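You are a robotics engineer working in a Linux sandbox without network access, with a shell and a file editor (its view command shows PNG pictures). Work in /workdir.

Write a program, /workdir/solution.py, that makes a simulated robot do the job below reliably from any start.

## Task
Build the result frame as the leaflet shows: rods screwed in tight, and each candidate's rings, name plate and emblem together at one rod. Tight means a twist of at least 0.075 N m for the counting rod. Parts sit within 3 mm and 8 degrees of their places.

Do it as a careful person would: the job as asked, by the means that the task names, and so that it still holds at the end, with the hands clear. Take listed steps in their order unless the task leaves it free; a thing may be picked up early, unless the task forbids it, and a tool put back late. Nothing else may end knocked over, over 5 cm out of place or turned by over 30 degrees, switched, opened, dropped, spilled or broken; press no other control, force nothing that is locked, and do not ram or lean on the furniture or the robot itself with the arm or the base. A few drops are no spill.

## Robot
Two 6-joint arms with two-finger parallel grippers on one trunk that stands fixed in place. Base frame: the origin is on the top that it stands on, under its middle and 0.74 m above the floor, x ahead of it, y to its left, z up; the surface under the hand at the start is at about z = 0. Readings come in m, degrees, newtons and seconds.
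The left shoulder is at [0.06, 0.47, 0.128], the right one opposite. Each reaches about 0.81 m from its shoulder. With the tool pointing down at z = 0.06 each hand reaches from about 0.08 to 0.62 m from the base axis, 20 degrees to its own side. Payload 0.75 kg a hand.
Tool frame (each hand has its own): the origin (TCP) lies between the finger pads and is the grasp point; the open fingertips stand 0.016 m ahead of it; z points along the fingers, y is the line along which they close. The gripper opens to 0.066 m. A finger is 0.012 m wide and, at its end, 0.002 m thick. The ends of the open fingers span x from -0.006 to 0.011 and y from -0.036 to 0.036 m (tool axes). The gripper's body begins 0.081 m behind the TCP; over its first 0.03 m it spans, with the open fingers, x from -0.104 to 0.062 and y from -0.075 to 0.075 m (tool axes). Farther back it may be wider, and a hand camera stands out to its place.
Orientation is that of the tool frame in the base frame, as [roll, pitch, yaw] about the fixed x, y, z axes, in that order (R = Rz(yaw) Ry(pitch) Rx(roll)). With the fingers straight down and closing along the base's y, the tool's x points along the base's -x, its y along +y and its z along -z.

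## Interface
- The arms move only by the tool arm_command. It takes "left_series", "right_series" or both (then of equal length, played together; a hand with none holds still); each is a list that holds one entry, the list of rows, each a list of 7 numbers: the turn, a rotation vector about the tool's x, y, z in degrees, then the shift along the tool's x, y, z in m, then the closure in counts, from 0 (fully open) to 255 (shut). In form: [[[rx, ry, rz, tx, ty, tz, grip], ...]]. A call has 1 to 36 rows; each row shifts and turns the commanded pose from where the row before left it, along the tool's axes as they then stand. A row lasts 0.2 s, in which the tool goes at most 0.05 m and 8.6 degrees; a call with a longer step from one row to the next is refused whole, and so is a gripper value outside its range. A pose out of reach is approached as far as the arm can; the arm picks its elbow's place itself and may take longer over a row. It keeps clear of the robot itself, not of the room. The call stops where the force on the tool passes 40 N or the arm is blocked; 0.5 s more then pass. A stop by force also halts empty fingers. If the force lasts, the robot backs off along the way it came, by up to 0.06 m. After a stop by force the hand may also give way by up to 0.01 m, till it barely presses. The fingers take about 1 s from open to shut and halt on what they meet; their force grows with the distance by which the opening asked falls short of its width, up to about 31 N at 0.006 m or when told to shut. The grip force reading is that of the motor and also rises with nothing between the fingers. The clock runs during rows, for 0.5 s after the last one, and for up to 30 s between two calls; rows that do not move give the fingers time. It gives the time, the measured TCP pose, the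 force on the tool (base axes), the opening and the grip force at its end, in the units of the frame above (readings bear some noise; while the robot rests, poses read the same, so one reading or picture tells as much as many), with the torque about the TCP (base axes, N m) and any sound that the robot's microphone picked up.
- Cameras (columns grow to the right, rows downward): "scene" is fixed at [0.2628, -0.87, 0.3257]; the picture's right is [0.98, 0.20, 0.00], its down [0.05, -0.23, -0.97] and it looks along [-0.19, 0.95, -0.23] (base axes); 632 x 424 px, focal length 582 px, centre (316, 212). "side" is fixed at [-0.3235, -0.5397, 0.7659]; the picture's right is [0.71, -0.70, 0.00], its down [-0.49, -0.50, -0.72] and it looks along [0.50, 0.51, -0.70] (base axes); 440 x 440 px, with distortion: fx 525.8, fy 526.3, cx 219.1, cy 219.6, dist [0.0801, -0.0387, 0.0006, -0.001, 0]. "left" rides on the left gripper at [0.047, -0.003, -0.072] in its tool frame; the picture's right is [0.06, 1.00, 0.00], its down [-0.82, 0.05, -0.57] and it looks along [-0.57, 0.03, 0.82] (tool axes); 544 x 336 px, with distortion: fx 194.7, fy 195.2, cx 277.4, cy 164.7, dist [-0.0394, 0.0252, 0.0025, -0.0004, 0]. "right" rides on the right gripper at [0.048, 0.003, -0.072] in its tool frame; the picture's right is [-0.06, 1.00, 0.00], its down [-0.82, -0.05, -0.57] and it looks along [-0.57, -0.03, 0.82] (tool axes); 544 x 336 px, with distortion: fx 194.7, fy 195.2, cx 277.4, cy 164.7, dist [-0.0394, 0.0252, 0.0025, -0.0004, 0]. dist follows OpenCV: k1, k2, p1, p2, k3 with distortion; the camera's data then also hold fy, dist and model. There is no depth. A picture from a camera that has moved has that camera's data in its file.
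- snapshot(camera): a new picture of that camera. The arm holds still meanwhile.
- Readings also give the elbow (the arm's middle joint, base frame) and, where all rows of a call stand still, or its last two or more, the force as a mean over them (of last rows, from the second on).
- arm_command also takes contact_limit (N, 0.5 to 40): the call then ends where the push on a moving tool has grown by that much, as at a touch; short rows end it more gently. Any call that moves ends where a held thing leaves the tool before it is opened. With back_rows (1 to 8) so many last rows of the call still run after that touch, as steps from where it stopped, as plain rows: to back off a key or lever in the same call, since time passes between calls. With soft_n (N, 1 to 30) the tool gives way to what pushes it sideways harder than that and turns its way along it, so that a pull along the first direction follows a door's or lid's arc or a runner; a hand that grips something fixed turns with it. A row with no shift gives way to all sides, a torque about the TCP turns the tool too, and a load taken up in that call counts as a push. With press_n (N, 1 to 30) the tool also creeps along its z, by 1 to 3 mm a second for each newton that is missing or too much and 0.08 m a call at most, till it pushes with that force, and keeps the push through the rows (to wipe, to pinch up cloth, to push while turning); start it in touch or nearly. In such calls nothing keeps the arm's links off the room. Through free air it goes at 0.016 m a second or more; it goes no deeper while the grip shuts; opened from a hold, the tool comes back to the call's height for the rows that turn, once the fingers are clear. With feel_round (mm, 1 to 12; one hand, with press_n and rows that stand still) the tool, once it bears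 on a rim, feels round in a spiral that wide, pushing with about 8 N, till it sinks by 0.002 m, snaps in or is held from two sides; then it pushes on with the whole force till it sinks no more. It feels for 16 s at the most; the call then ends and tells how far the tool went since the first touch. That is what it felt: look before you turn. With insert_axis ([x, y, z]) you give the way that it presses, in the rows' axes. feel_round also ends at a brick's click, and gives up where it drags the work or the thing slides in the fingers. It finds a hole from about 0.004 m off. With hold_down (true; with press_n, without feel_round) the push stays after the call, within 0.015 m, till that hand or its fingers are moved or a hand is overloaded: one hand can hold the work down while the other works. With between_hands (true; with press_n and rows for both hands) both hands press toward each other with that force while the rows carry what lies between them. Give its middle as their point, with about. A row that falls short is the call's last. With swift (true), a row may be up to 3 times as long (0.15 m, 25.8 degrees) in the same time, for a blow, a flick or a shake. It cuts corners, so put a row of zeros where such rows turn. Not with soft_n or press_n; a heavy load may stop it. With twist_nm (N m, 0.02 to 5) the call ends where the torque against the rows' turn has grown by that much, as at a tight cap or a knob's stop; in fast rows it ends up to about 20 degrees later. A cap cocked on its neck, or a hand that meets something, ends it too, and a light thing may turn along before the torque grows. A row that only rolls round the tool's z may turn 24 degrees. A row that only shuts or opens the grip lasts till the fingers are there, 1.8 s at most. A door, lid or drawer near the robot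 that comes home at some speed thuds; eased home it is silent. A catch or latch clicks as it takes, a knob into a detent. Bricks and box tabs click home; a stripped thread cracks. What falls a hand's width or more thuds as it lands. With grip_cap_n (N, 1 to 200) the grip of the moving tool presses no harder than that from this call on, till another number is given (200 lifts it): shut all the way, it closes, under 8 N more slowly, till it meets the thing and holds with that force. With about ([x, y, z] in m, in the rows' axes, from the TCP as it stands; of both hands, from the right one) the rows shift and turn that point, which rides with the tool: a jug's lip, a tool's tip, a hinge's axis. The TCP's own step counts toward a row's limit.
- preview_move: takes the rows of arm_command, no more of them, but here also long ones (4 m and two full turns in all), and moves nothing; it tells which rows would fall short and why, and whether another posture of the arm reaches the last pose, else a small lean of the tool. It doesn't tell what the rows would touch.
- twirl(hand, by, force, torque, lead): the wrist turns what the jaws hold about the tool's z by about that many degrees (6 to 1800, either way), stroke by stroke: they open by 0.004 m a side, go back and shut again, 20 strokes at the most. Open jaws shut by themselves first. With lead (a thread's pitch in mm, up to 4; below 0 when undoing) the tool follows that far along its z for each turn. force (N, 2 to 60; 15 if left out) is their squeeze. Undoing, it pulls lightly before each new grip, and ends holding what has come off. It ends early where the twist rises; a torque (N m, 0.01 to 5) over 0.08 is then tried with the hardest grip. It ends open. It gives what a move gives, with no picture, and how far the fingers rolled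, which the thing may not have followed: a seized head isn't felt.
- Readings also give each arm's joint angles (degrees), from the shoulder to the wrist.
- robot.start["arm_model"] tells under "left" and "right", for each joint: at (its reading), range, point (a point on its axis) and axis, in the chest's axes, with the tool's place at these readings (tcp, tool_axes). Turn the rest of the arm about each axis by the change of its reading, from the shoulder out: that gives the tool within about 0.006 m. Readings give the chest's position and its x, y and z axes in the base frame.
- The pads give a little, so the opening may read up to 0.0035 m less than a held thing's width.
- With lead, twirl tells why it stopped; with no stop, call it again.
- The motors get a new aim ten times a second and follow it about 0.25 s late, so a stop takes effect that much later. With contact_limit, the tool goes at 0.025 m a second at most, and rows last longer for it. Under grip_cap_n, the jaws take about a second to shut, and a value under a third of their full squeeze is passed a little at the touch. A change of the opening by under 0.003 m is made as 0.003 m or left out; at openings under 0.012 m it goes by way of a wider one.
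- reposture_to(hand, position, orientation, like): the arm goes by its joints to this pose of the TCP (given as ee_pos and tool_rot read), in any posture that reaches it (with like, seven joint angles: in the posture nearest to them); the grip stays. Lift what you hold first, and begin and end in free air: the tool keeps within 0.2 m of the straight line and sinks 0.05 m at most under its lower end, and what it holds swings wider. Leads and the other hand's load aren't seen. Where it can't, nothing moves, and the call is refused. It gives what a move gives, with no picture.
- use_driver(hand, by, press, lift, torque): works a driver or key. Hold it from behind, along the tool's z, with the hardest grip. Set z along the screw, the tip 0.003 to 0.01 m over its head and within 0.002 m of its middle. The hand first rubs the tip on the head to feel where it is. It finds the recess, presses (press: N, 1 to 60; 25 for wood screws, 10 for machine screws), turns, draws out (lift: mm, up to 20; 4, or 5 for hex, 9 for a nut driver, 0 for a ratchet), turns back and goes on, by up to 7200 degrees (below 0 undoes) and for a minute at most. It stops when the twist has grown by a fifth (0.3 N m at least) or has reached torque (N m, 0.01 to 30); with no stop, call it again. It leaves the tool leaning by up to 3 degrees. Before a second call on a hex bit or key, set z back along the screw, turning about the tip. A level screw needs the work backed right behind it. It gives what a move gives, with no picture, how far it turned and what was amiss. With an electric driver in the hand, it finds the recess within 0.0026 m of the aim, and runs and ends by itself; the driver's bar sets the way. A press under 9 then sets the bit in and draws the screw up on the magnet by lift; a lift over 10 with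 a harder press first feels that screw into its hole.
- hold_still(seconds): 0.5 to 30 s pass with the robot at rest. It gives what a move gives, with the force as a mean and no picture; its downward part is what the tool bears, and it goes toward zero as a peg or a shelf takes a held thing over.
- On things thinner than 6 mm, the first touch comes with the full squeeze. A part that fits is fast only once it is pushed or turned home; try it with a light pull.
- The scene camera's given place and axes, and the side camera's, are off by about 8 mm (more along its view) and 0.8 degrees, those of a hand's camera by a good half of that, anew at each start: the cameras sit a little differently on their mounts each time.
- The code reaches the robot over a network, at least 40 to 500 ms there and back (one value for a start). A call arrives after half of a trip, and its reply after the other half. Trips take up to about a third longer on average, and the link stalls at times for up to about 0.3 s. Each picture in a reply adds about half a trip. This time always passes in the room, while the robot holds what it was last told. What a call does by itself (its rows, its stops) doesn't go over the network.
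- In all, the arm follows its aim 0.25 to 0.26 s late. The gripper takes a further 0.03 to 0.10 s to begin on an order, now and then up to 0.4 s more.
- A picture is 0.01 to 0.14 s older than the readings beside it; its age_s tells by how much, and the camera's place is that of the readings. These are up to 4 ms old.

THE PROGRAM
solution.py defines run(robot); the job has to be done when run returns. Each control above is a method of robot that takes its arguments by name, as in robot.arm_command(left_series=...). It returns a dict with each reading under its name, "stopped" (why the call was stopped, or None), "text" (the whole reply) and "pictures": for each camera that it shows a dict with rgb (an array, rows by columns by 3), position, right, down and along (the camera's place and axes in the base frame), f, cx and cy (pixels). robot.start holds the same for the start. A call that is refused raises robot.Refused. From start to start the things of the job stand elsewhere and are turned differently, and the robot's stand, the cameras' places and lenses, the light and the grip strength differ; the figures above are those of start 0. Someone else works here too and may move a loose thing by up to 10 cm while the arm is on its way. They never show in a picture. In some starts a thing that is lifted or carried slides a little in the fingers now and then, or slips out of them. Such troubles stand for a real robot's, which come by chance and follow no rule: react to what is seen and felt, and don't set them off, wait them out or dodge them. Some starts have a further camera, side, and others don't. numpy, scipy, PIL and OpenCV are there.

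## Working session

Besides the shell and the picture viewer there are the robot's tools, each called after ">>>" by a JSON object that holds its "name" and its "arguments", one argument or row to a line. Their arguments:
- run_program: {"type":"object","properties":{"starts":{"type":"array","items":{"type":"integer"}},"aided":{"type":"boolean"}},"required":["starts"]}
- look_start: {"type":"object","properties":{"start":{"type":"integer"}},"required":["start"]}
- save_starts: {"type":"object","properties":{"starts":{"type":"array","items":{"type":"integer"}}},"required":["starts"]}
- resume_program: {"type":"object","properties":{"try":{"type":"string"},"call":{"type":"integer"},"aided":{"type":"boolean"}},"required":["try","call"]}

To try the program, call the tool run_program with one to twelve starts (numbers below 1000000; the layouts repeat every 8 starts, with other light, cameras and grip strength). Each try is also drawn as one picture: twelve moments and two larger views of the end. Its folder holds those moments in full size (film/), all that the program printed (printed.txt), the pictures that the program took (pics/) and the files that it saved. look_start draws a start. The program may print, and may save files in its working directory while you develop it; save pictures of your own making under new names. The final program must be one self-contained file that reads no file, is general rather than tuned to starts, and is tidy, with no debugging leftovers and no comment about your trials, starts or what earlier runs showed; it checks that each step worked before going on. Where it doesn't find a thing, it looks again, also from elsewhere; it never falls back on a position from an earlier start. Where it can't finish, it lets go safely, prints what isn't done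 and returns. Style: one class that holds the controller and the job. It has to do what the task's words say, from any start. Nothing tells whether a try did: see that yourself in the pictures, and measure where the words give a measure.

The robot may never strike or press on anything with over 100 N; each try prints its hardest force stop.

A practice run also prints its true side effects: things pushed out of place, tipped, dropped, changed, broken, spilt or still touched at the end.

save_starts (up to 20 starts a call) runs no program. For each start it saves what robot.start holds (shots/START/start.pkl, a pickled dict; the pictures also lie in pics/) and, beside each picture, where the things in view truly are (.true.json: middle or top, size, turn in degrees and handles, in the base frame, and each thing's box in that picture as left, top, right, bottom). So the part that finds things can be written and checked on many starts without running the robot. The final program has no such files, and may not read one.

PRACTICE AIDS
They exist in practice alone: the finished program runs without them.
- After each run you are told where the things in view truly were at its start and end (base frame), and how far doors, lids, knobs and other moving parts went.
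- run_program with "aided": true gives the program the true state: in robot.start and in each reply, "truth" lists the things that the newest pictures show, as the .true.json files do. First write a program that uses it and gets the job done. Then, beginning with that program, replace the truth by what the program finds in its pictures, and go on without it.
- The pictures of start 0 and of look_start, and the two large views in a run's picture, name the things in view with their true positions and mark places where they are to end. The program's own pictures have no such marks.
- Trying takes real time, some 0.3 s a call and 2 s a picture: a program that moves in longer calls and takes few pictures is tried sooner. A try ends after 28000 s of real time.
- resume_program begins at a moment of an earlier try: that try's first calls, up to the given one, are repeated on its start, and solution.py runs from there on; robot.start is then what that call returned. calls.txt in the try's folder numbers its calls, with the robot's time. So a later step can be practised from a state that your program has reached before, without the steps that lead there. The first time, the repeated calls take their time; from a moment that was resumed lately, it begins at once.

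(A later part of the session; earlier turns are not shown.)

```bash
cd /workdir && cat src/c_move.py
```

```text
    # ------------------------------------------------------------ moving

    def joints(self, arm):
        return inverse(arm.hand, self.read_tool(arm.hand))

    def tool(self, arm):
        return self.true_tool(arm, self.joints(arm))

    def width(self, arm):
        return self.reading[arm.hand + "_width"]

    @staticmethod
    def solve(arm, tool):
        """The joint readings at which the tool truly has this pose; None if the arm cannot take it."""
        stand = shift(*shoulder_of(arm.hand))
        joints = inverse(arm.hand, stand @ inv(from_twist(arm.errors[:6])) @ inv(stand) @ tool)
        if joints is None:
            return None
        joints = joints - np.degrees(arm.errors[6:12])
        return joints if ((JOINT_LOW <= joints) & (joints <= JOINT_HIGH)).all() else None

    def send(self, arm, rows):
        """Plays rows, and tells whether they ran to their end."""
        for start in range(0, len(rows), 36):
            part = [[*map(float, row), arm.grip] for row in rows[start:start + 36]]
            self.reading = self.robot.arm_command(**{arm.hand + "_series": [part]})
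            if self.reading["stopped"] or "out of reach" in self.reading["text"]:
                self.rebase(arm)
                return False
        return True

    def rebase(self, arm):
        """Notes that the arm's aim now lies where the arm is."""
        arm.command = arm.command - arm.slack + self.joints(arm) - arm.expected
        arm.expected, arm.slack = self.joints(arm), np.zeros(6)

    def relax(self, arm):
        """Takes the aim back to where the arm is, so that it neither presses nor creeps."""
        before = arm.command
        self.rebase(arm)
        self.send(arm, self.rows_between(arm, np.linspace(before, arm.command, 3)))

    def roll(self, arm, angle):
        """Turns the wrist about the fingers' axis and returns the twist that it then reads."""
        count, change = int(abs(angle) / 22) + 1, -SIDE[arm.hand] * angle * np.eye(6)[5]
        arm.command, arm.expected = arm.command + change, arm.expected + change
        self.send(arm, [[0, 0, angle / count, 0, 0, 0]] * count)
        return -self.read_tool(arm.hand)[:3, 2] @ self.reading[arm.hand + "_moment"]

    def play(self, arm, path, speed=0.035):
        """Moves through a list of joint angles. Each joint's aim leads it by what its friction takes."""
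        if not path:
            return False
        last, aims = self.joints(arm), [arm.command]
        for joints in path:
            reach = norm(apply(forward(arm.hand, joints), [0, 0, -WRIST_TO_TCP])[:2] - shoulder_of(arm.hand)[:2])
            lead = np.sign(joints - last) * np.array([0.2, 0.1 + 1.1 * reach, 0.35, 0.1, 0.1, 0.2])
            lead = np.where(abs(joints - last) > 0.02, lead, arm.slack)
            aims.append(aims[-1] + joints - last + lead - arm.slack)
            last, arm.slack = joints, lead
        aims = np.array(aims)
        fine = np.concatenate([np.linspace(a, b, int(abs(b - a).max() / 3) + 1, endpoint=False)
                               for a, b in zip(aims, aims[1:])] + [aims[-1:]])
        steps = self.rows_between(arm, fine)
        length = np.r_[0, np.cumsum(np.maximum(norm(steps[:, 3:], axis=1) / speed, norm(steps[:, :3], axis=1) / 6.5))]
        phase = np.linspace(0, 1, int(length[-1] * 1.25) + 2)
        along = (phase - 0.2 * np.sin(2 * np.pi * phase) / (2 * np.pi)) * length[-1]
        arm.command, arm.expected, arm.parked = aims[-1], last, False
        return self.send(arm, self.rows_between(arm, np.array([np.interp(along, length, q) for q in fine.T]).T))

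    @staticmethod
    def rows_between(arm, path):
        poses = [forward(arm.hand, joints) for joints in path]
        steps = np.array([to_twist(inv(a) @ b) for a, b in zip(poses, poses[1:])])
        return np.c_[np.degrees(steps[:, 3:]), steps[:, :3]]

    def straight(self, arm, start, goal):
        """Joint angles along the straight way between two poses, as far as it is within reach."""
        twist = to_twist(inv(start) @ goal)
        path = []
        for part in np.linspace(0, 1, int(norm(twist[:3]) / 0.012 + norm(twist[3:]) / 0.15) + 2)[1:]:
            joints = self.solve(arm, start @ from_twist(twist * part))
            if joints is None:
                break
            path.append(joints)
        return path

    def move(self, arm, goal, point=(0, 0, 0), speed=0.02):
        """A straight move that ends with a point of the tool in its place. The wrist's joints stick and
        slip, so small corrections are left to the first three joints."""
        path, now = self.straight(arm, self.tool(arm), goal), self.joints(arm)
        if not path:
            return False
        still = (abs(path[-1] - now) < 0.6) & (np.arange(6) >= 3)
        for i, joints in enumerate(path):
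            wanted, joints = apply(self.true_tool(arm, joints), point), np.where(still, now, joints)
            at = apply(self.true_tool(arm, joints), point)
            nudged = np.array([apply(self.true_tool(arm, joints + 0.01 * e), point) for e in np.eye(6)[:3]])
            path[i] = joints + np.r_[np.linalg.solve((nudged - at).T / 0.01, wanted - at), 0, 0, 0]
        return self.play(arm, path, speed)

    def offset(self, arm, goal, point=(0, 0, 0)):
        return apply(self.tool(arm), point) - apply(goal, point)

    def lag(self, arm, point):
        """How far a point of the tool is above where the arm's aim would put it, friction aside."""
        return apply(self.read_tool(arm.hand), point)[2] - apply(forward(arm.hand, arm.command - arm.slack), point)[2]

    def settle(self, arm, goal, point=(0, 0, 0), within=0.001, tries=6):
        """Corrects till a point of the tool is in its place, and tells whether it got there."""
        for attempt in range(tries + 1):
            off, angle = self.offset(arm, goal, point), np.degrees(norm(to_twist(inv(goal) @ self.tool(arm))[3:]))
            if norm(off[:2]) < within and abs(off[2]) < max(within, 0.001) and angle < 1.2:
                return True
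            if attempt == tries or not self.move(arm, goal, point):
                return False

    def set_grip(self, arm, width):
        arm.grip = int(np.clip(round(255 * (1 - width / FULL_OPENING)), 0, 255))
        self.send(arm, np.zeros((1, 6)))
        return self.width(arm)

    def hand_points(self, width, load=None):
        """Points on the gripper at this opening, and on what it holds, in the tool's frame."""
        fingers = self.finger_points + np.sign(self.finger_points[:, 1:2] + 1e-9) * Y * width / 2
        tips = self.finger_points[:, 1] == 0
        points = [self.body_points, fingers, fingers[tips] * [1, -1, 1]]
        return np.concatenate(points + ([apply(load.pose, load.points)] if load else []))

    def clearance(self, points, without=(), limit=0.03, leeway=0.0):
        """How far these points are from the parts that are not held, and from the room with some leeway."""
        least = limit
        bodies = [(part.pose, part.solids, 0) for part in self.parts
                  if part.pose is not None and part.holder is None and not any(part is other for other in without)]
        low, high = points.min(0), points.max(0)
        for pose, solids, extra in bodies + [(np.eye(4), self.room, leeway)]:
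            for s in solids:
                centre = apply(pose, s.centre)
                if norm(centre - np.clip(centre, low, high)) < s.radius + least:
                    near = points[((points - centre) ** 2).sum(1) < (s.radius + least) ** 2]
                    if len(near):
                        least = min(least, depth_in([s], apply(inv(pose), near)).min() + extra)
        return least

    def climb(self, arm, pose, height):
        """Joint angles from a pose up to a height. Where the arm is too short, the tool leans outwards."""
        outwards = np.cross(unit((pose[:3, 3] - shoulder_of(arm.hand)) * [1, 1, 0]), Z)
        path, lean = [], 0
        for z in np.linspace(pose[2, 3], max(height, pose[2, 3]), int(max(height - pose[2, 3], 0) / 0.02) + 2):
            while True:
                joints = self.solve(arm, shift(*pose[:2, 3], z) @ turn(outwards, lean) @ shift(*-pose[:3, 3]) @ pose)
                if joints is not None and (joints[2] > 30 or z - pose[2, 3] < 0.03):
                    break
                lean += 4
                if lean > 40:
                    return None
            path.append(joints)
        return path

    def route(self, arm, goal):
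        """Up, across and down to a pose, as low as leaves the hand and its load well clear of everything."""
        start, points = self.tool(arm), self.hand_points(self.width(arm), arm.load)
        hub = self.solve(arm, shift(0.25, 0.24 * SIDE[arm.hand], 0.28) @ pointing_down(0))
        best, best_room, leeway = None, 0.0, max(0, 0.012 - depth_in(self.room, apply(start, points)).min())
        lowest = min(start[2, 3], goal[2, 3])
        for height, detour in [(h, d) for d in (False, True) for h in np.arange(lowest, 0.34, 0.025)]:
            up, down = self.climb(arm, start, height), self.climb(arm, goal, height)
            if up is None or down is None:
                continue
            stops = [up[-1], np.r_[hub[:5], (up[-1][5] + down[-1][5]) / 2], down[-1]] if detour else [up[-1], down[-1]]
            across = [q for a, b in zip(stops, stops[1:])
                      for q in np.linspace(a, b, int((abs(b - a) / [3, 3, 3, 6, 6, 10]).max()) + 2)]
            room = 0.02
            for joints in across:
                swept = apply(self.true_tool(arm, joints), points)
                room = min(room, self.clearance(swept, limit=0.02, leeway=leeway), swept[:, 2].min() - 0.06)
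                if room <= best_room:
                    break
            else:
                best, best_room = up[1:] + across[1:] + down[-2::-1], room
                if room >= 0.02:
                    break
        return best

    def travel(self, arm, goal):
        return self.play(arm, self.route(arm, goal))

    def reaches(self, arm, goal, rise):
        """Asks the robot whether it would go to a pose, coming down on it from so high."""
        path = self.route(arm, shift(0, 0, rise) @ goal)
        if path is None:
            return False
        path = [self.joints(arm)] + path[::-len(path) // 24][::-1] + self.straight(
            arm, shift(0, 0, rise) @ goal, shift(0, 0, -0.004) @ goal)[::-2][::-1]
        rows = self.rows_between(arm, np.array(path) - path[0] + arm.command - arm.slack)
        try:
            reply = self.robot.preview_move(**{arm.hand + "_series": [[[*map(float, row), arm.grip] for row in rows]]})
        except self.robot.Refused:
            return False
        return "fall short" not in reply["text"]

    def look(self, arm):
        return self.make_view(arm, self.robot.snapshot(camera=arm.hand)["pictures"][arm.hand])

    def park(self, arm):
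        """Takes a hand out of the way; if that fails, by way of the open table in front of it."""
        rest = shift(0.28, 0.42 * SIDE[arm.hand], 0.26) @ pointing_down(0)
        for _ in range(3):
            arm.parked = arm.parked or self.travel(arm, rest)
            if arm.parked:
                return
            self.travel(arm, shift(0.04, 0, 0.02) @ self.tool(arm))
        raise RuntimeError(f"the {arm.hand} arm cannot get out of the way")

    def make_way(self, arm):
        self.park(self.arms["left" if arm.hand == "right" else "right"])

    def survey(self, arm, stations):
        """Pictures from stations given for the right hand as x, y, z, azimuth and tilt, raised above the frame."""
        views, s = [], -SIDE[arm.hand]
        top = max(solid.points[:, 2].max() for solid in self.base.solids)
        self.make_way(arm)
        for x, y, z, azimuth, tilt in stations:
            pose = pointing_down(s * azimuth, tilt)
            lowest = apply(pose, self.hand_points(self.width(arm), arm.load))[:, 2].min()
            if self.travel(arm, shift(x, s * y, max(z, top + 0.025 - lowest)) @ pose):
                views.append(self.look(arm))
        return views
```

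```bash
cd /workdir && head -270 src/d_job.py
```

```text
    # ------------------------------------------------------------ keeping track of the parts

    def take_stock(self):
        """Surveys the table with both hands, calibrates them and finds the parts."""
        for lift in (0, 0.02, 0.04):
            stations = [(x, y, z + lift, azimuth, tilt) for x, y, z, azimuth, tilt in STATIONS]
            views = [view for arm in self.arms.values() for view in self.survey(arm, stations)]
            if self.calibrate(views):
                break
            self.base.pose = None
        else:
            raise RuntimeError("the base does not show clearly")
        loose = [part for part in self.parts if part.pose is None and part.slot is None]
        missing = [part for part in loose if not self.find(views, part)]
        found = [part for part in self.parts if part.pose is not None]
        self.fit(views, found, RESTING, (3, 2), list(self.arms.values()))
        for part in missing:
            self.search(part)
        if self.rack.pose is None:
            raise RuntimeError("the rack is nowhere to be seen")
        self.fill_rack()

    def fill_rack(self):
        for rod in self.rods:
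            if not rod.done and rod.holder is None and rod.rest is UPRIGHT:
                rod.pose, rod.lost = self.rack.pose @ rod.slot, False

    def confirm(self, views, part):
        """Refines the pose of a part on the table in close pictures, and tells whether it shows there."""
        before = part.pose
        footing = before @ inv(part.rest)
        part.pose = shift(*footing[:2, 3]) @ turn(Z, yaw_of(footing)) @ part.rest
        if self.support(self.fit(views, [part], REVISITED, (12, 7, 4, 2))) > (0.4 if part is self.base else 0.5):
            return True
        part.pose = before
        return False

    def search(self, part, views=()):
        """Looks for a part round where it was last, then all over the table. Tells whether it was found."""
        views, arms, rounds = list(views), list(self.arms.values()), []
        if part.pose is not None:
            x, y = part.pose[:2, 3]
            arms.sort(key=lambda arm: -y * SIDE[arm.hand])
            rounds = [(arms[0], (x, -abs(y), 0.24, azimuth, 0)) for azimuth in (0, 90, -90)]
        self.failed_grasps = []
        for arm, station in rounds + list(product(arms, STATIONS + MORE_STATIONS)):
            views += self.survey(arm, [station])
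            if len(views) > 1 and self.find(views[-6:], part):
                return True
        return False

    def locate(self, views, part):
        """Makes sure where a part is, and tells whether that is still where it was thought to be."""
        before = part.pose
        seen = self.confirm(views, part)
        if not seen:
            print(f"The {part.name} does not show where it was.")
            if not self.search(part, views):
                raise RuntimeError(f"the {part.name} is nowhere to be seen")
        if part is self.rack:
            self.fill_rack()
        return seen and norm(part.pose[:3, 3] - before[:3, 3]) < 0.005

    # ------------------------------------------------------------ planning a grip

    def grasps(self, part):
        """The ways to take a part: the tool's pose in the part's frame, its tilt, the width, and whether
        the hand can hold the part upright in that grasp."""
        grips, tilts = part.grips, TILTS
        if part.rest is not UPRIGHT:
            grips, tilts = grips + LYING_GRIPS.get(part.kind, []), RAISING_TILTS
        for (rank, (height, direction, width)), angle, tilt in product(enumerate(grips), part.turns, tilts):
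            grip = part.pose @ shift(0, 0, height * MM) @ turn(Z, direction + angle)
            if abs(grip[2, 0]) < 0.1:
                tool = shift(*grip[:3, 3]) @ pointing_down(yaw_of(grip) - 90, tilt) @ shift(*-PAD)
                tool[2, 3] += max(0, 0.0035 - apply(tool, self.finger_points)[:, 2].min())
                pose = inv(part.pose) @ tool
                yield SimpleNamespace(
                    pose=pose, tilt=tilt, width=width * MM, rank=rank, middle=np.array([0, 0, height * MM]),
                    across=turn(Z, direction + angle)[:3, 0], upright=pose[2, 2] < -0.45 and self.clears_table(pose))

    def clears_table(self, tool):
        return apply(tool, self.body_points)[:, 2].min() > 0.006

    def merit(self, arm, tool, width, rise, part, graze=0.001):
        """How well an arm can come straight down to a pose from so high; None if it cannot."""
        poses = [shift(0, 0, z) @ tool for z in np.linspace(0, rise, 3)]
        joints = [self.solve(arm, pose) for pose in poses]
        if any(q is None for q in joints) or not self.clears_table(tool):
            return None
        points = self.hand_points(width)
        room = min(self.clearance(apply(pose, points), [part], 0.012) for pose in poses)
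        slack = np.minimum(np.min(joints, axis=0) - JOINT_LOW, JOINT_HIGH - np.max(joints, axis=0))
        cramped = np.maximum(0, [10, 10, 25, 10, 15, 20] - slack).sum()
        return None if room < -graze else 10 * np.sqrt(max(room, 0) / 0.012) - 0.15 * cramped - 0.02 * abs(joints[0][3])

    def plans(self, part, seat):
        """The ways to bring a part to a seat, best first: arm, grasp and the turn with which it arrives.
        The last ones have no turn: they only serve to put it somewhere handier."""
        plans, arrivals = [], {}
        for arm, grasp in product(self.arms.values(), self.grasps(part)):
            tool = part.pose @ grasp.pose
            if any(arm is other and norm(to_twist(inv(tool) @ pose)) < 0.3 for other, pose in self.failed_grasps):
                continue
            start = self.merit(arm, tool, self.opening(grasp), self.approach(part, tool), part)
            if start is None:
                continue
            start -= 0.06 * abs(grasp.tilt - 20 * (part.kind == "rod")) + 2 * grasp.rank
            detours = 1 if grasp.upright else 2
            plans.append(SimpleNamespace(arm=arm, grasp=grasp, turn=None, score=start - 100 * detours))
            for angle in part.turns if grasp.upright else ():
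                end = seat @ turn(Z, angle) @ grasp.pose
                key = arm.hand, (np.round(end, 3) + 0.0).tobytes()
                if key not in arrivals:
                    arrivals[key] = self.merit(arm, end, grasp.width + RELEASE, self.entry(part, seat) + HOVER, part)
                if arrivals[key] is not None:
                    swing = abs(self.solve(arm, tool)[5] - self.solve(arm, end)[5])
                    score = start + arrivals[key] - 0.004 * swing
                    plans.append(SimpleNamespace(arm=arm, grasp=grasp, turn=turn(Z, angle), score=score))
        return sorted(plans, key=lambda plan: -plan.score)

    def plan(self, part, seat):
        """The best of those ways whose ends the robot agrees to reach; None if there is none."""
        verdicts = {}

        def agrees(arm, tool, rise):
            key = arm.hand, (np.round(tool, 3) + 0.0).tobytes()
            if key not in verdicts:
                self.make_way(arm)
                verdicts[key] = self.reaches(arm, tool, rise)
            return verdicts[key]

        nearer_mast = shift(*-0.008 * unit(seat[:3, 3] * [1, 1, 0]))
        for plan in self.plans(part, seat):
            tool = part.pose @ plan.grasp.pose
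            if agrees(plan.arm, tool, self.approach(part, tool)) and (plan.turn is None or agrees(
                    plan.arm, nearer_mast @ seat @ plan.turn @ plan.grasp.pose, self.entry(part, seat) + HOVER)):
                return plan
        return None

    @staticmethod
    def opening(grasp):
        return min(grasp.width + 0.015, FULL_OPENING)

    def approach(self, part, tool):
        """How far above its grasp the fingers clear the part's top."""
        return apply(part.pose, part.points)[:, 2].max() - apply(tool, self.finger_points)[:, 2].min() + 0.02

    def entry(self, part, seat):
        """How far above its seat a part meets what takes it."""
        if part.kind == "ring":
            return self.base.pose[2, 3] + (BASE_TOP + ROD_LENGTH) * MM - seat[2, 3]
        return part.entry * MM

    # ------------------------------------------------------------ handling a part

    def holds(self, arm, grasp):
        return abs(self.width(arm) - grasp.width + 0.0015) < 0.003

    def is_empty(self, arm):
        return self.width(arm) < 0.003

    def lose(self, arm, last_pose):
        """Notes that the held part has slipped out, so that it is looked for."""
        part, arm.load = arm.load, None
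        part.pose, part.holder, part.lost = last_pose, None, True
        print(f"The {part.name} has slipped out of the fingers.")
        self.set_grip(arm, self.opening(arm.grasp))

    def pick(self, arm, part, grasp):
        """Looks at a part from above, takes it and lifts it. Tells whether it is in the hand."""
        stand = self.rack if part.kind == "rod" and part.rest is UPRIGHT else part
        tool = part.pose @ grasp.pose
        rise = self.approach(part, tool)
        self.set_grip(arm, self.opening(grasp))
        above = shift(0, 0, rise) @ tool
        if not self.travel(arm, above):
            self.failed_grasps.append((arm, tool))
            return False
        self.settle(arm, above, within=0.004, tries=2)
        if not self.locate([self.look(arm)], stand):
            return False
        tool = part.pose @ grasp.pose
        self.move(arm, shift(0, 0, rise / 2) @ tool, PAD)
        self.move(arm, shift(0, 0, 0.004) @ tool, PAD)
        self.settle(arm, tool, PAD, within=0.0012, tries=4)
        self.relax(arm)
        resting, in_tool = part.pose, inv(self.tool(arm)) @ part.pose
        arrived = norm(self.offset(arm, tool, PAD)) < 0.004
        if arrived:
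            self.set_grip(arm, 0)
        if arrived and self.holds(arm, grasp):
            part.pose, part.holder, arm.load, arm.grasp = self.clasped(in_tool, grasp), arm, part, grasp
        else:
            self.failed_grasps.append((arm, tool))
            self.set_grip(arm, self.opening(grasp))
        self.move(arm, shift(0, 0, 0.05 if stand is self.rack else 0.03) @ self.tool(arm))
        if arm.load and not self.holds(arm, grasp):
            self.lose(arm, resting)
        return arm.load is part

    @staticmethod
    def clasped(pose, grasp):
        """A part's pose in the tool's frame once the fingers have squared and centred it."""
        middle, across = apply(pose, grasp.middle), pose[:3, :3] @ grasp.across
        squared = from_twist(np.r_[middle * [1, 0, 1], np.cross(across, Y * np.sign(across[1]))])
        return squared @ shift(*-middle) @ pose

    def check_load(self, views, part):
        """Fits the held part to pictures, and follows it if it has slid or swivelled in the fingers."""
        before, hinge, spread = part.pose, self.hinge(part.pose), SLID_ROD if part.kind == "rod" else SLID
        best = self.agreement(self.fit(views, [part], HELD, (4, 2, 2), plain=True)) + 0.05, part.pose
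        for slide, swivel in product((0, -4, 4, -9, -14, -19, -24), (0, -5, 5, -10, 10, -16, 16)):
            if abs(slide) > 4 and best[0] > 0.5:
                break
            part.pose = hinge @ shift(0, 0, slide * MM) @ turn(Y, swivel) @ inv(hinge) @ before
            score = self.agreement(self.fit(views, [part], spread, (7, 4, 2), priors=[before], plain=True))
            off = to_twist(inv(hinge) @ part.pose @ inv(before) @ hinge)
            score -= 0.01 * norm(off / spread / [2, 2, 1, 2, 1, 2])
            if score > best[0]:
                best = score, part.pose
        part.pose = best[1]
        return best[0]

    @staticmethod
    def tip(part):
        """The middle of a held part's lower end, in the tool's frame."""
        return apply(part.pose, [0, 0, part.points[:, 2].min()])

    def aim(self, arm, part, place):
        """Holds the part over its place and looks at both from two heights. Tells whether it can go in."""
        for attempt in range(3):
            seat, views = self.base.pose @ place, []
            goal, entry = seat @ inv(part.pose), self.entry(part, seat)
            if self.merit(arm, goal, arm.grasp.width + RELEASE, entry + HOVER / 2, part, graze=0.004) is None:
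                return False
            for height in (HOVER, HOVER / 2):
                above = shift(0, 0, entry + height) @ goal
                go = self.move if norm(self.offset(arm, above)[:2]) < 0.02 else self.travel
                go(arm, above)
                if not self.holds(arm, arm.grasp) or norm(self.offset(arm, above)) > 0.02:
                    return False
                views.append(self.look(arm))
            self.check_load(views, part)
            (self.confirm if attempt else self.locate)(views, self.base)
            if norm(self.offset(arm, self.base.pose @ place @ inv(part.pose), self.tip(part))[:2]) < 0.006:
                return True
        return False

    def sink(self, arm, part, mouth, depth):
        """Lowers the held part in short steps till it is so far below the mouth or bears on something,
        which it presses only lightly. Returns how far below the mouth it got."""
        tip, goal, free = self.tip(part), mouth @ inv(part.pose), []
        for height in (0.007, 0.0045, 0.0025):
            self.move(arm, shift(0, 0, height) @ goal, tip)
            free.append(self.lag(arm, tip))
        off, stalls = self.offset(arm, goal, tip), 0
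        for _ in range(20):
            push, guided = self.lag(arm, tip) - np.mean(free), off[2] < -0.0025
            if off[2] < -depth or stalls == 3:
                break
            allowed = PUSH * (2 if guided or off[2] > 0.0015 else 1)
            step = np.clip(allowed - push, 0.0003, 0.002)
            if not self.move(arm, shift(*off[:2] * guided, off[2] - step) @ goal, tip):
                break
            before, off = off, self.offset(arm, goal, tip)
            stalls = stalls + 1 if push > allowed / 2 and before[2] - off[2] < 0.0003 else 0
        self.relax(arm)
        return -off[2]
```

```bash
cd /workdir && tail -n +271 src/d_job.py; cat devrun.py; cat inj.py; cat x11.py | tail -20; cat dv.py
```

```text
    def entered(self, arm, part, mouth):
        """Looks how far the whole of the held part has got below the mouth."""
        self.check_load([self.look(arm)], part)
        way = apply(mouth, part.points) - apply(self.tool(arm) @ part.pose, part.points)
        return way[:, 2].min() if norm(way.mean(0)[:2]) < 0.005 else 0

    def insert(self, arm, part, place):
        """Brings the held part to its place on the base and lowers it in, trying round about till it goes."""
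        depth, sunk = 0.0025 if part.kind == "rod" else 0.0055, 0
        for count, aside in enumerate(TRIES):
            if (count % 3 == 0 or sunk > depth / 2) and not self.aim(arm, part, place):
                return False
            seat = self.base.pose @ place
            mouth = shift(0, 0, self.entry(part, seat)) @ seat
            sunk = self.sink(arm, part, shift(*aside) @ mouth, depth)
            if sunk > depth:
                self.lower(arm, part, seat)
            if not self.holds(arm, arm.grasp):
                return False
            if sunk > depth / 2 and self.entered(arm, part, mouth) > depth:
                return True
        return False

    def lower(self, arm, part, seat):
        """Takes a part that has entered down to its seat; a ring as far as the rod lets the hand come."""
        goal, tip = seat @ inv(part.pose), self.tip(part)
        if part.kind == "ring":
            points = self.hand_points(self.width(arm))
            while self.clearance(apply(goal, points)) < 0.002:
                goal = shift(0, 0, 0.002) @ goal
        stride = 0.03 if part.kind == "ring" else 0.012
        while (height := self.offset(arm, goal, tip)[2]) > 0.008:
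            wanted = max(0.004, height - stride)
            self.move(arm, shift(0, 0, wanted) @ goal, tip, speed=0.012)
            off = self.offset(arm, goal, tip)
            if norm(off[:2]) > 0.0045 or off[2] > min(wanted + 0.009, height - 0.001):
                self.relax(arm)
                return False
        self.move(arm, shift(0, 0, -0.003) @ goal, tip, speed=0.004)
        off = self.offset(arm, goal, tip)
        self.relax(arm)
        return norm(off[:2]) < 0.0045 and off[2] < 0.0025

    def release(self, arm):
        """Opens the fingers a little, draws them up clear of the part and turns the camera on it."""
        part, tool = arm.load, self.tool(arm)
        part.pose, part.holder, arm.load = tool @ part.pose, None, None
        self.set_grip(arm, arm.grasp.width + RELEASE)
        top = max(apply(part.pose, part.points)[:, 2].max(), (BASE_TOP + ROD_LENGTH) * MM)
        rise = top - apply(tool, self.finger_points)[:, 2].min() + 0.02
        way_up = self.climb(arm, tool, tool[2, 3] + rise) or self.straight(arm, tool, shift(0, 0, rise) @ tool)
        self.play(arm, way_up, speed=0.02)
        self.set_grip(arm, FULL_OPENING)
        if lean_of(tool) > 15:
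            self.travel(arm, tool @ shift(0, 0, rise / tool[2, 2]))

    def spots(self, arm, part):
        """Where a held part can be put away, best first: a rod in the rack, anything else on a free spot.
        A part that cannot be raised in its grasp is laid with its top towards the arm, where the next one can."""
        if part.kind == "rod" and arm.grasp.upright:
            return [self.rack.pose @ part.slot @ turn(Z, angle) for angle in part.turns]
        places = sorted(product(np.arange(0.1, 0.35, 0.03), np.arange(0.15, 0.36, 0.03)),
                        key=lambda place: np.hypot(place[0] - 0.22, place[1] - 0.2))
        spots = [shift(x, y * SIDE[arm.hand]) @ turn(Z, angle) for x, y in places for angle in range(0, 360, 45)]
        if not arm.grasp.upright:
            lying = [spot @ part.rest for spot in spots]
            spots = [spot for spot in lying if spot[:2, 2] @ unit(shoulder_of(arm.hand)[:2] - spot[:2, 3]) > 0.7]
        return (spot for spot in spots if self.clearance(apply(spot, part.points)) > 0.025)

    def set_down(self, arm, part, spot):
        """Sets the held part on a spot and lets go of it there."""
        goal = spot @ inv(part.pose)
        if self.merit(arm, goal, arm.grasp.width + RELEASE, 0.06, part) is None or not self.reaches(arm, goal, 0.06):
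            return False
        if not self.travel(arm, shift(0, 0, 0.06) @ goal) or self.is_empty(arm):
            return False
        self.check_load([self.look(arm)], part)
        # A part that has slid out of its grip hangs lower, and so touches down early.
        if not self.lower(arm, part, spot) and self.holds(arm, arm.grasp):
            return False
        self.release(arm)
        part.pose, part.rest = spot, UPRIGHT if arm.grasp.upright else part.rest
        return True

    def put_away(self, arm):
        """Empties a hand: sets its part down, unless that has slipped out."""
        part = arm.load
        for spot in self.spots(arm, part):
            if self.is_empty(arm):
                self.lose(arm, shift(*self.tool(arm)[:2, 3]))
            if part.lost or self.set_down(arm, part, spot):
                return
        raise RuntimeError(f"there is no room to set the {part.name} down")

    def is_seated(self, arm, part, place):
        """Looks whether a part sits in its place on the base, and if in doubt again from round about."""
        x, y = (self.base.pose @ place)[:2, 3] * [1, -SIDE[arm.hand]]
        stations = [(x - 0.09 * np.cos(a), y - 0.09 * np.sin(a), 0.2, np.degrees(a), 10) for a in (0.8, 1.6, 2.4)]
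        for station in [None] + stations:
            views = self.survey(arm, [station]) if station else [self.look(arm)]
            self.confirm(views, self.base)
            part.pose = self.base.pose @ place
            support = self.support(self.fit(views, [part], SEATED, (4, 2, 2)))
            off = inv(self.base.pose @ place) @ part.pose
            if support > (0.45 if part.kind == "ring" else 0.35) and norm(off[:3, 3]) < 0.0025 and lean_of(off) < 5:
                return True
        return False

    def put_in(self, part, place):
        """Takes a part from where it is to its place on the base, trying again where that fails."""
        self.failed_grasps = []
        for _ in range(8):
            if part.lost and not self.search(part):
                raise RuntimeError(f"the {part.name} is nowhere to be seen")
            plan = self.plan(part, self.base.pose @ place)
            if plan is None:
                raise RuntimeError(f"no hand can take the {part.name}")
            arm = plan.arm
            if not self.pick(arm, part, plan.grasp):
                continue
            if plan.turn is None or not self.insert(arm, part, place @ plan.turn):
                self.put_away(arm)
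                continue
            self.release(arm)
            if part.kind == "rod" or self.is_seated(arm, part, place @ plan.turn):
                return
            if not self.search(part):
                self.doubts.append(f"the {part.name} went in, but does not show well in its place")
                return
        raise RuntimeError(f"the {part.name} does not go in")

    def attach(self, part, place):
        """From now on a part counts as a piece of the base."""
        self.base.solids = self.base.solids + moved(part.solids, place)
        part.pose, part.done = None, True

    # ------------------------------------------------------------ screwing a rod in

    def grip_rod(self, arm, rod, place, azimuth, inset):
        """Looks how high a rod stands on its thread and grips it from above, this far from the wrist's axis."""
        def goal():
            return self.base.pose @ place @ shift(0, 0, 0.08) @ pointing_down(azimuth) @ shift(-inset)
        self.settle(arm, goal(), within=0.002, tries=2)
        views = [self.look(arm)]
        self.confirm(views, self.base)
        rod.pose = self.base.pose @ place @ shift(0, 0, THREAD_LENGTH / 2 * MM)
        self.fit(views, [rod], THREADED, (12, 7, 4, 2))
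        self.settle(arm, goal(), within=0.0008, tries=4)
        self.relax(arm)
        return self.set_grip(arm, 0) > 0.007

    def run_in(self, arm, loose):
        """One stroke with a gripped rod, which ends early where the twist rises over those of a loose rod.
        Returns the angle turned and whether it rose."""
        turned = 0
        while turned <= 270:
            twist, turned = self.roll(arm, 30), turned + 30
            if len(loose) < 10 or twist < np.median(loose) + 0.05:
                loose.append(twist)
                continue
            twist, turned = np.mean([self.roll(arm, 5) for _ in range(3)]), turned + 15
            if twist > np.median(loose) + 0.05:
                return turned, True
        return turned, False

    def tighten(self, arm):
        """One short stroke on a seated rod, and on with open fingers. Returns the angle turned and the
        twist on the rod, which is the difference between the two."""
        gripping = [self.roll(arm, 6) for _ in range(5)][1:]
        self.set_grip(arm, ROD_OPENING)
        return 54, np.mean(gripping) - np.mean([self.roll(arm, 6) for _ in range(4)])

    def screw(self, rod, place):
        """Turns a rod in stroke by stroke till it is down and the twist rises, then till the fingers slip."""
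        stand = self.base.pose @ place @ shift(0, 0, 0.08)
        arm = self.arms["left" if stand[1, 3] > 0 else "right"]
        joints = self.solve(arm, stand @ pointing_down(0))
        if joints is None:
            raise RuntimeError("a rod stands out of reach")
        azimuth = 150 - SIDE[arm.hand] * joints[5]
        self.make_way(arm)
        self.set_grip(arm, ROD_OPENING)
        for _ in range(3):
            self.travel(arm, self.base.pose @ place @ shift(0, 0, 0.15) @ pointing_down(azimuth))
            if self.locate([self.look(arm)], self.base):
                break
        loose, twists, seated = [], [], False
        for _ in range(30):
            gripped = self.grip_rod(arm, rod, place, azimuth, 0.0025 if seated else 0.001)
            if seated and rod.pose[2, 3] - (self.base.pose @ place)[2, 3] < 0.0025:
                turned, twist = self.tighten(arm)
                seated = twist > TIGHT / 2
                twists = twists + [twist] if seated else []
            else:
                turned, seated = self.run_in(arm, loose)
                self.set_grip(arm, ROD_OPENING)
            self.roll(arm, -turned)
            tight = len(twists) > 1 and np.mean(twists) > TIGHT
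            if tight or len(twists) > 5 or not gripped:
                break
        self.move(arm, shift(0, 0, 0.06) @ self.tool(arm))
        if not (gripped and twists):
            raise RuntimeError("a rod does not screw home")
        print(f"A rod is home with a twist of {np.mean(twists):.3f} N m.")
        if not tight:
            self.doubts.append("the fingers slip on a rod before it reads as tight")

    # ------------------------------------------------------------ the steps

    def steps(self):
        """The leaflet's steps in their order: each part with its place on the base."""
        def place(x, k, z):
            return shift(x * MM, (1 - k) * PITCH * MM, (BASE_TOP + z) * MM)
        bar = ROD_LENGTH - SOCKET_DEPTH
        return ([(rod, place(HOLE_X, k, 0)) for k, rod in enumerate(self.rods)]
                + [(ring, place(HOLE_X, k, n * RING_HEIGHT)) for k in range(3) for n, ring in enumerate(self.rings[k])]
                + [(plate, place(POCKET_X, k, 0)) for k, plate in enumerate(self.plates)]
                + [(self.bar, place(HOLE_X, 1, bar))]
                + [(emblem, place(HOLE_X, k, bar + BAR_HEIGHT)) for k, emblem in enumerate(self.emblems)])

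    def fit_part(self, part, place):
        if part.kind == "rod":
            self.put_in(part, place @ shift(0, 0, THREAD_LENGTH * MM))
            self.screw(part, place)
        else:
            self.put_in(part, place)
        self.attach(part, place)

    def attempt(self, action, *arguments):
        try:
            action(*arguments)
        except (RuntimeError, self.robot.Refused) as trouble:
            print(f"Stopped: {trouble}.")

    def assemble(self):
        self.take_stock()
        for part, place in self.steps():
            self.fit_part(part, place)

    def clear_hand(self, arm):
        if arm.load:
            self.put_away(arm)
        self.park(arm)

    def build(self):
        self.attempt(self.assemble)
        for arm in sorted(self.arms.values(), key=lambda arm: arm.parked):
            self.attempt(self.clear_hand, arm)
        undone = [part.name for part, _ in self.steps() if not part.done]
        if undone:
            print(f"Not put in: {', '.join(undone)}.")
        for doubt in self.doubts:
            print(f"Not certain: {doubt}.")
        if not undone and not self.doubts:
            print("The result frame is built.")

# ======== dev harness
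import pickle,time,traceback
np.set_printoptions(precision=1,suppress=True,linewidth=200)
LOG=[];SINKS=[];WID=[];TRACE=[];MARKS=[];T0=time.process_time();CALLS=[0]
def note(*a):
    print(*[round(x,3) if isinstance(x,float) else x for x in a],file=open('notes.txt','a'))
import builtins
def print(*a,**k):
    builtins.print(*a,**k)
    if 'file' not in k and 'is built' not in str(a) and 'is home' not in str(a): note('  WARN says',*a)
def state(J):
    return dict(parts=[(p.pose,p.holder and p.holder.hand,p.done) for p in J.parts],rests=[None if p.rest is UPRIGHT else p.rest for p in J.parts],arms={h:(a.errors,a.lens.white) for h,a in J.arms.items()},
                extra={k:getattr(J,k) for k in KEEP if hasattr(J,k)})
KEEP=('faces','racked')
def mm(p): t=to_twist(p);return np.r_[t[:3]*1e3,np.degrees(t[3:])]
class Counting:
    def __init__(s,r,start=None): s.r=r;s.start=start or r.start;s.Refused=r.Refused
    def __getattr__(s,k):
        f=getattr(s.r,k)
        def g(**kw):
            CALLS[0]+=1;r=f(**kw)
            if 'left_width' in r: WID.append((CALLS[0],r['time'],r['left_width'],r['right_width'],r['left_ee_pos'],r['right_ee_pos']))
            snd=[l for l in r.get('text','').split('\n') if 'sound' in l or 'heard' in l or 'out of reach' in l]
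            if r.get('stopped') or snd: note('  !!',CALLS[0],r.get('stopped') or '',' '.join(snd)[:200])
            return r
        return g
class Dev(ResultFrameJob):
    tag=''
    def note(s,*a): note('  ',*a)
    def make_view(s,arm,pic):
        LOG.append(dict(tag=s.tag,cam=arm.hand,pic={**pic,'rgb':cv2.imencode('.png',pic['rgb'])[1]},r={k:v for k,v in s.reading.items() if k not in('pictures','text')},state=state(s),call=CALLS[0]))
        return super().make_view(arm,pic)
    def play(s,arm,path,*a,**k):
        if not path: note('    no path');return False
        q0,c0,s0=s.joints(arm),arm.command,arm.slack;r=super().play(arm,path,*a,**k)
        TRACE.append((arm.hand,q0,c0,s0,path[-1],arm.command,arm.slack,s.joints(arm),r,len(path)));return r
    def support(s,M):
        s.last=super().support(M);return s.last
    def confirm(s,view,part,*a,**k):
        b=part.pose;r=super().confirm(view,part,*a,**k)
        d=mm(part.pose@inv(b)) if part.holder else np.r_[(part.pose-b)[:3,3]*1e3,mm(part.pose@inv(b))[3:]]
        if not(s.quiet and r and norm(d[:3])<2.5): note(f'    #{len(LOG)-1}',part.kind+'*'*bool(part.holder),'' if r else 'FAIL',f'{s.last:.2f}',d)
        return r
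    quiet=False
    def screw(s,*a):
        s.quiet=True;s.strokes=[]
        try: return super().screw(*a)
        finally: s.quiet=False;note('   screw',' '.join(s.strokes).replace('300 ','.').replace('315 ','.').replace('285 ','.'),'|',s.loose_txt)
    loose_txt=''
    def run_in(s,arm,loose):
        r=super().run_in(arm,loose);s.strokes.append(f'{r[0]}'+'!'*r[1]);s.loose_txt=f'{np.median(loose)*1e3:.0f}';return r
    def tighten(s,arm):
        r=super().tighten(arm);s.strokes.append(f'<{r[1]*1e3:.0f}>');return r
    def plan(s,part,seat):
        t=time.process_time();p=super().plan(part,seat)
        if p is None: note('  no plan')
        else: note('  plan',p.arm.hand,'RELAY'*(p.turn is None),'tilt',p.grasp.tilt,'w',round(p.grasp.width*1e3),'az',round(yaw_of(part.pose@p.grasp.pose@turn(Y,180))),p.turn is not None and round(yaw_of(seat@p.turn@p.grasp.pose@turn(Y,180))),'score',round(p.score,1),'at',part.pose[:3,3]*1e3,'call',CALLS[0])
        return p
    def sink(s,arm,part,mouth,depth):
        n=CALLS[0];r=super().sink(arm,part,mouth,depth)
        note('    press','' if r>depth else 'MISS','n',CALLS[0]-n,'end',s.offset(arm,mouth@inv(part.pose),s.tip(part))*1e3);return r
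    def lower(s,arm,part,seat):
        r=super().lower(arm,part,seat);note('    lowered','' if r else 'FAIL',s.offset(arm,seat@inv(part.pose),s.tip(part))*1e3,round(s.width(arm)*1e3,1));return r
    def entered(s,*a):
        r=super().entered(*a);note('    entered',round(r*1e3,1));return r
    def aim(s,*a):
        r=super().aim(*a)
        if not r: note('    aim FAIL call',CALLS[0])
        return r
    def put_away(s,arm):
        r=super().put_away(arm);note('    WARN put away',r,'call',CALLS[0]);return r
    def is_seated(s,arm,part,place):
        n=len(LOG);s.quiet=True;r=super().is_seated(arm,part,place);s.quiet=False
        note(f'    #{n} seated','' if r else 'FAIL','WARN looks'*(len(LOG)-n>1),len(LOG)-n,f'{s.last:.2f}',mm(inv(s.base.pose@place)@part.pose));return r
    def calibrate(s,views):
        r=super().calibrate(views);note('calibrate','' if r else 'FAIL',len(views),f'{s.last:.2f}');return r
    def check_load(s,views,part):
        b=part.pose;H=s.hinge(b);r=super().check_load(views,part);d=mm(inv(H)@part.pose@inv(b)@H)
        note(f'    #{len(LOG)-1} held',f'{r:.2f}',d,'slid'*bool(norm(d[:3])>2.2 or abs(d[4])>2.5),'WARN weak'*bool(r<.45));return r
    def holds(s,arm,grasp):
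        r=super().holds(arm,grasp)
        if not r: note('    WARN not held',s.width(arm),'call',CALLS[0])
        return r
    def reaches(s,*a):
        r=super().reaches(*a)
        if not r: note('    refused')
        return r
    def pick(s,arm,part,grasp):
        r=super().pick(arm,part,grasp)
        if not r: note('    pick FAILED',s.width(arm))
        return r
    def search(s,part,*a,**k):
        n=len(LOG);r=super().search(part,*a,**k);note('    SEARCH',part.name,r,len(LOG)-n,'pics',part.pose is not None and (part.pose[:3,3]*1e3,round(lean_of(part.pose))));return r
    def fit_part(s,part,place):
        MARKS.append(dict(call=CALLS[0],state=state(s),name=part.name));s.tag=part.name
        note(f'[{len(MARKS)-1}]',part.name,'call',CALLS[0],'t',round(s.reading['time']));dump(s);super().fit_part(part,place)
    def extra(s,cam):
        p=s.robot.snapshot(camera=cam)['pictures'][cam];cv2.imwrite(f'x{len(LOG):03d}_{s.tag}_{cam}.png',p['rgb'][:,:,::-1])
def dump(J): pickle.dump(dict(log=LOG,trace=TRACE,start=J.robot.start,end=state(J),marks=MARKS,wid=WID,sinks=SINKS),open('log.pkl','wb'))
def devwrap(robot,f,start=None):
    J=Dev(Counting(robot,start))
    try: f(J)
    except Exception: note(traceback.format_exc());print(traceback.format_exc()[-600:])
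    note('END done',sum(p.done for p in J.parts),'cpu',round(time.process_time()-T0,1),'sim',J.reading['time'],'pics',len(LOG));dump(J)
def load_state(J,st):
    for h,(e,w) in st['arms'].items(): J.arms[h].errors,J.arms[h].lens.white,J.arms[h].load=e,w,None
    J.base.solids=base_solids('wood');places={id(p):pl for p,pl in J.steps()}
    for p,(pose,h,done) in zip(J.parts,st['parts']):
        p.pose,p.holder,p.done=pose,h and J.arms[h],done
        if h: J.arms[h].load=p
        if done: J.attach(p,places[id(p)])
        p.lost=pose is None
    for p,r in zip(J.parts,st.get('rests',[None]*99)): p.rest=UPRIGHT if r is None else r
    for k,v in st.get('extra',{}).items(): setattr(J,k,v)
def resumed(robot,f,path,mark):
    """restore the state stored at mark `mark` of an earlier try"""
    D=pickle.load(open('/workdir/runs/'+path+'/log.pkl','rb'))
    def g(J):
        m=D['marks'][mark];load_state(J,m['state']);CALLS[0]=m['call']
        J.reading=J.robot.hold_still(seconds=.5)
        for h,a in J.arms.items():
            a.command=a.expected=J.joints(a);a.grip=255 if J.reading[h+'_grasp_force']>10 else int(np.clip(round(255*(1-J.width(a)/.066)),0,255))
        f(J)
    devwrap(robot,g,D['start'])
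def rest(J):
    try:
        for part,place in J.steps():
            if not part.done: J.fit_part(part,place)
    except RuntimeError as e: print(e)
    for a in J.arms.values(): J.clear_hand(a)
_Dev=Dev
class Dev(_Dev):
    """topples parts on purpose to exercise the recovery"""
    used=set()
    def pick(s,arm,part,grasp):
        r=super().pick(arm,part,grasp);note('    w',s.width(arm))
        if not(r and part.kind in TOPPLE and id(part) not in s.used): return r
        s.used.add(id(part));rng=np.random.default_rng(CALLS[0]);best=None
        for _ in range(150):
            at=shift(rng.uniform(.05,.33),rng.uniform(.15,.4)*SIDE[arm.hand])@turn(Z,rng.uniform(0,360))
            p=at@turn(Y,20 if part.kind=="rod" else 50)@shift(*-part.points.mean(0));p[2,3]+=(.012 if part.kind=="rod" else .07)-apply(p,part.points)[:,2].min();g=p@inv(part.pose)
            room=s.clearance(apply(at@shift(.02)@part.lying[0],part.points),limit=.06)
            if (best is None or room>best[0]) and s.merit(arm,g,grasp.width+.015,.06,part) is not None: best=room,g
        if best is None or not s.travel(arm,best[1]): note('    no injection');return r
        note('    WARN inject topple',best[0]);s.set_grip(arm,.066);s.robot.hold_still(seconds=1.);s.move(arm,shift(0,0,.06)@s.tool(arm));s.set_grip(arm,0)
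        s.put_away(arm);return False
def each(J,kinds=None):
    for part,place in J.steps():
        if part.done or kinds and part.kind not in kinds: continue
        try: J.fit_part(part,place)
        except RuntimeError as e:
            print(e)
            for a in J.arms.values(): J.attempt(J.clear_hand,a)
        r=super().pick(arm,part,grasp);note('    w',s.width(arm))
        if not(r and part.kind in TOPPLE and id(part) not in s.used): return r
        s.used.add(id(part));rng=np.random.default_rng(CALLS[0]);best=None
        for _ in range(150):
            at=shift(rng.uniform(.05,.33),rng.uniform(.15,.4)*SIDE[arm.hand])@turn(Z,rng.uniform(0,360))
            p=at@turn(Y,20 if part.kind=="rod" else 50)@shift(*-part.points.mean(0));p[2,3]+=(.012 if part.kind=="rod" else .07)-apply(p,part.points)[:,2].min();g=p@inv(part.pose)
            room=s.clearance(apply(at@shift(.02)@part.lying[0],part.points),limit=.06)
            if (best is None or room>best[0]) and s.merit(arm,g,grasp.width+.015,.06,part) is not None: best=room,g
        if best is None or not s.travel(arm,best[1]): note('    no injection');return r
        note('    WARN inject topple',best[0]);s.set_grip(arm,.066);s.robot.hold_still(seconds=1.);s.move(arm,shift(0,0,.06)@s.tool(arm));s.set_grip(arm,0)
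        s.put_away(arm);return False
def each(J,kinds=None):
    for part,place in J.steps():
        if part.done or kinds and part.kind not in kinds: continue
        try: J.fit_part(part,place)
        except RuntimeError as e:
            print(e)
            for a in J.arms.values(): J.attempt(J.clear_hand,a)
TOPPLE=('plate','star','tree','book')
def run(robot): resumed(robot,each,'024_start35',13)
"""dev helpers: load the program from its pieces, replay logs, draw overlays"""
import types,time,sys,glob,os
os.environ['OMP_NUM_THREADS']='1'
from tools import *
np.set_printoptions(precision=3,suppress=True,linewidth=170)
exec(''.join(open(f).read() for f in sorted(glob.glob('/workdir/src/[a-d]_*.py'))))
def job_from(D,idx=None):
    J=ResultFrameJob(SimpleNamespace(start=D['start']));V=[]
    for l in (D['log'] if idx is None else [D['log'][i] for i in idx]):
        J.reading=l['r'];V.append(J.make_view(J.arms[l['cam']],l['pic']))
    return J,V
def overlay(J,v,k=2,parts=None,reach=2):
    im=cv2.resize(v.rgb,None,fx=k,fy=k,interpolation=cv2.INTER_CUBIC)
    for p in parts or J.parts:
        if p.pose is None: continue
        m=J.match(v,p,reach,p.holder is not None)
        if m is None: continue
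        px=m.found-m.miss[:,None]*m.normal
        for (u,w),ok,o in zip(px,(m.weight>.15)&(abs(m.miss)<1.2),m.outer):
            cv2.circle(im,(int((u+.5)*k*16-8),int((w+.5)*k*16-8)),14,((0,255,255) if o else (255,255,255)) if ok else (255,0,0),-1,cv2.LINE_AA,4)
    return im
def truth(s):
    out={}
    for f in glob.glob(f'/workdir/shots/{s%8}/pics/*.true.json'):
        for t in json.load(open(f))['things']: out[(t['name'],tuple(t['centre']))]=t
    return list(out.values())
def replay(run,s):
    """returns J, log; view(J,l) restores the state of that moment and gives the view"""
    D=pickle.load(open(f'/workdir/runs/{run:03d}_start{s}/log.pkl','rb'));J=ResultFrameJob(SimpleNamespace(start=D['start']));J.D=D
    for l in D['log']: l['pic']['rgb']=cv2.imdecode(l['pic']['rgb'],1)
    return J,D['log']
def load_state(J,st):
    for h,(e,w) in st['arms'].items(): J.arms[h].errors,J.arms[h].lens.white,J.arms[h].load=e,w,None
    J.base.solids=base_solids('wood');places={id(p):pl for p,pl in J.steps()}
    for p,(pose,h,done) in zip(J.parts,st['parts']):
        p.pose,p.holder,p.done=pose,h and J.arms[h],done
        if h: J.arms[h].load=p
        if done: J.attach(p,places[id(p)])
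        p.lost=pose is None
    for p,r in zip(J.parts,st.get('rests',[None]*99)): p.rest=UPRIGHT if r is None else r
    for k,v in st.get('extra',{}).items(): setattr(J,k,v)
restore=load_state
def view(J,l):
    restore(J,l['state']);J.reading=l['r'];return J.make_view(J.arms[l['cam']],l['pic'])
```

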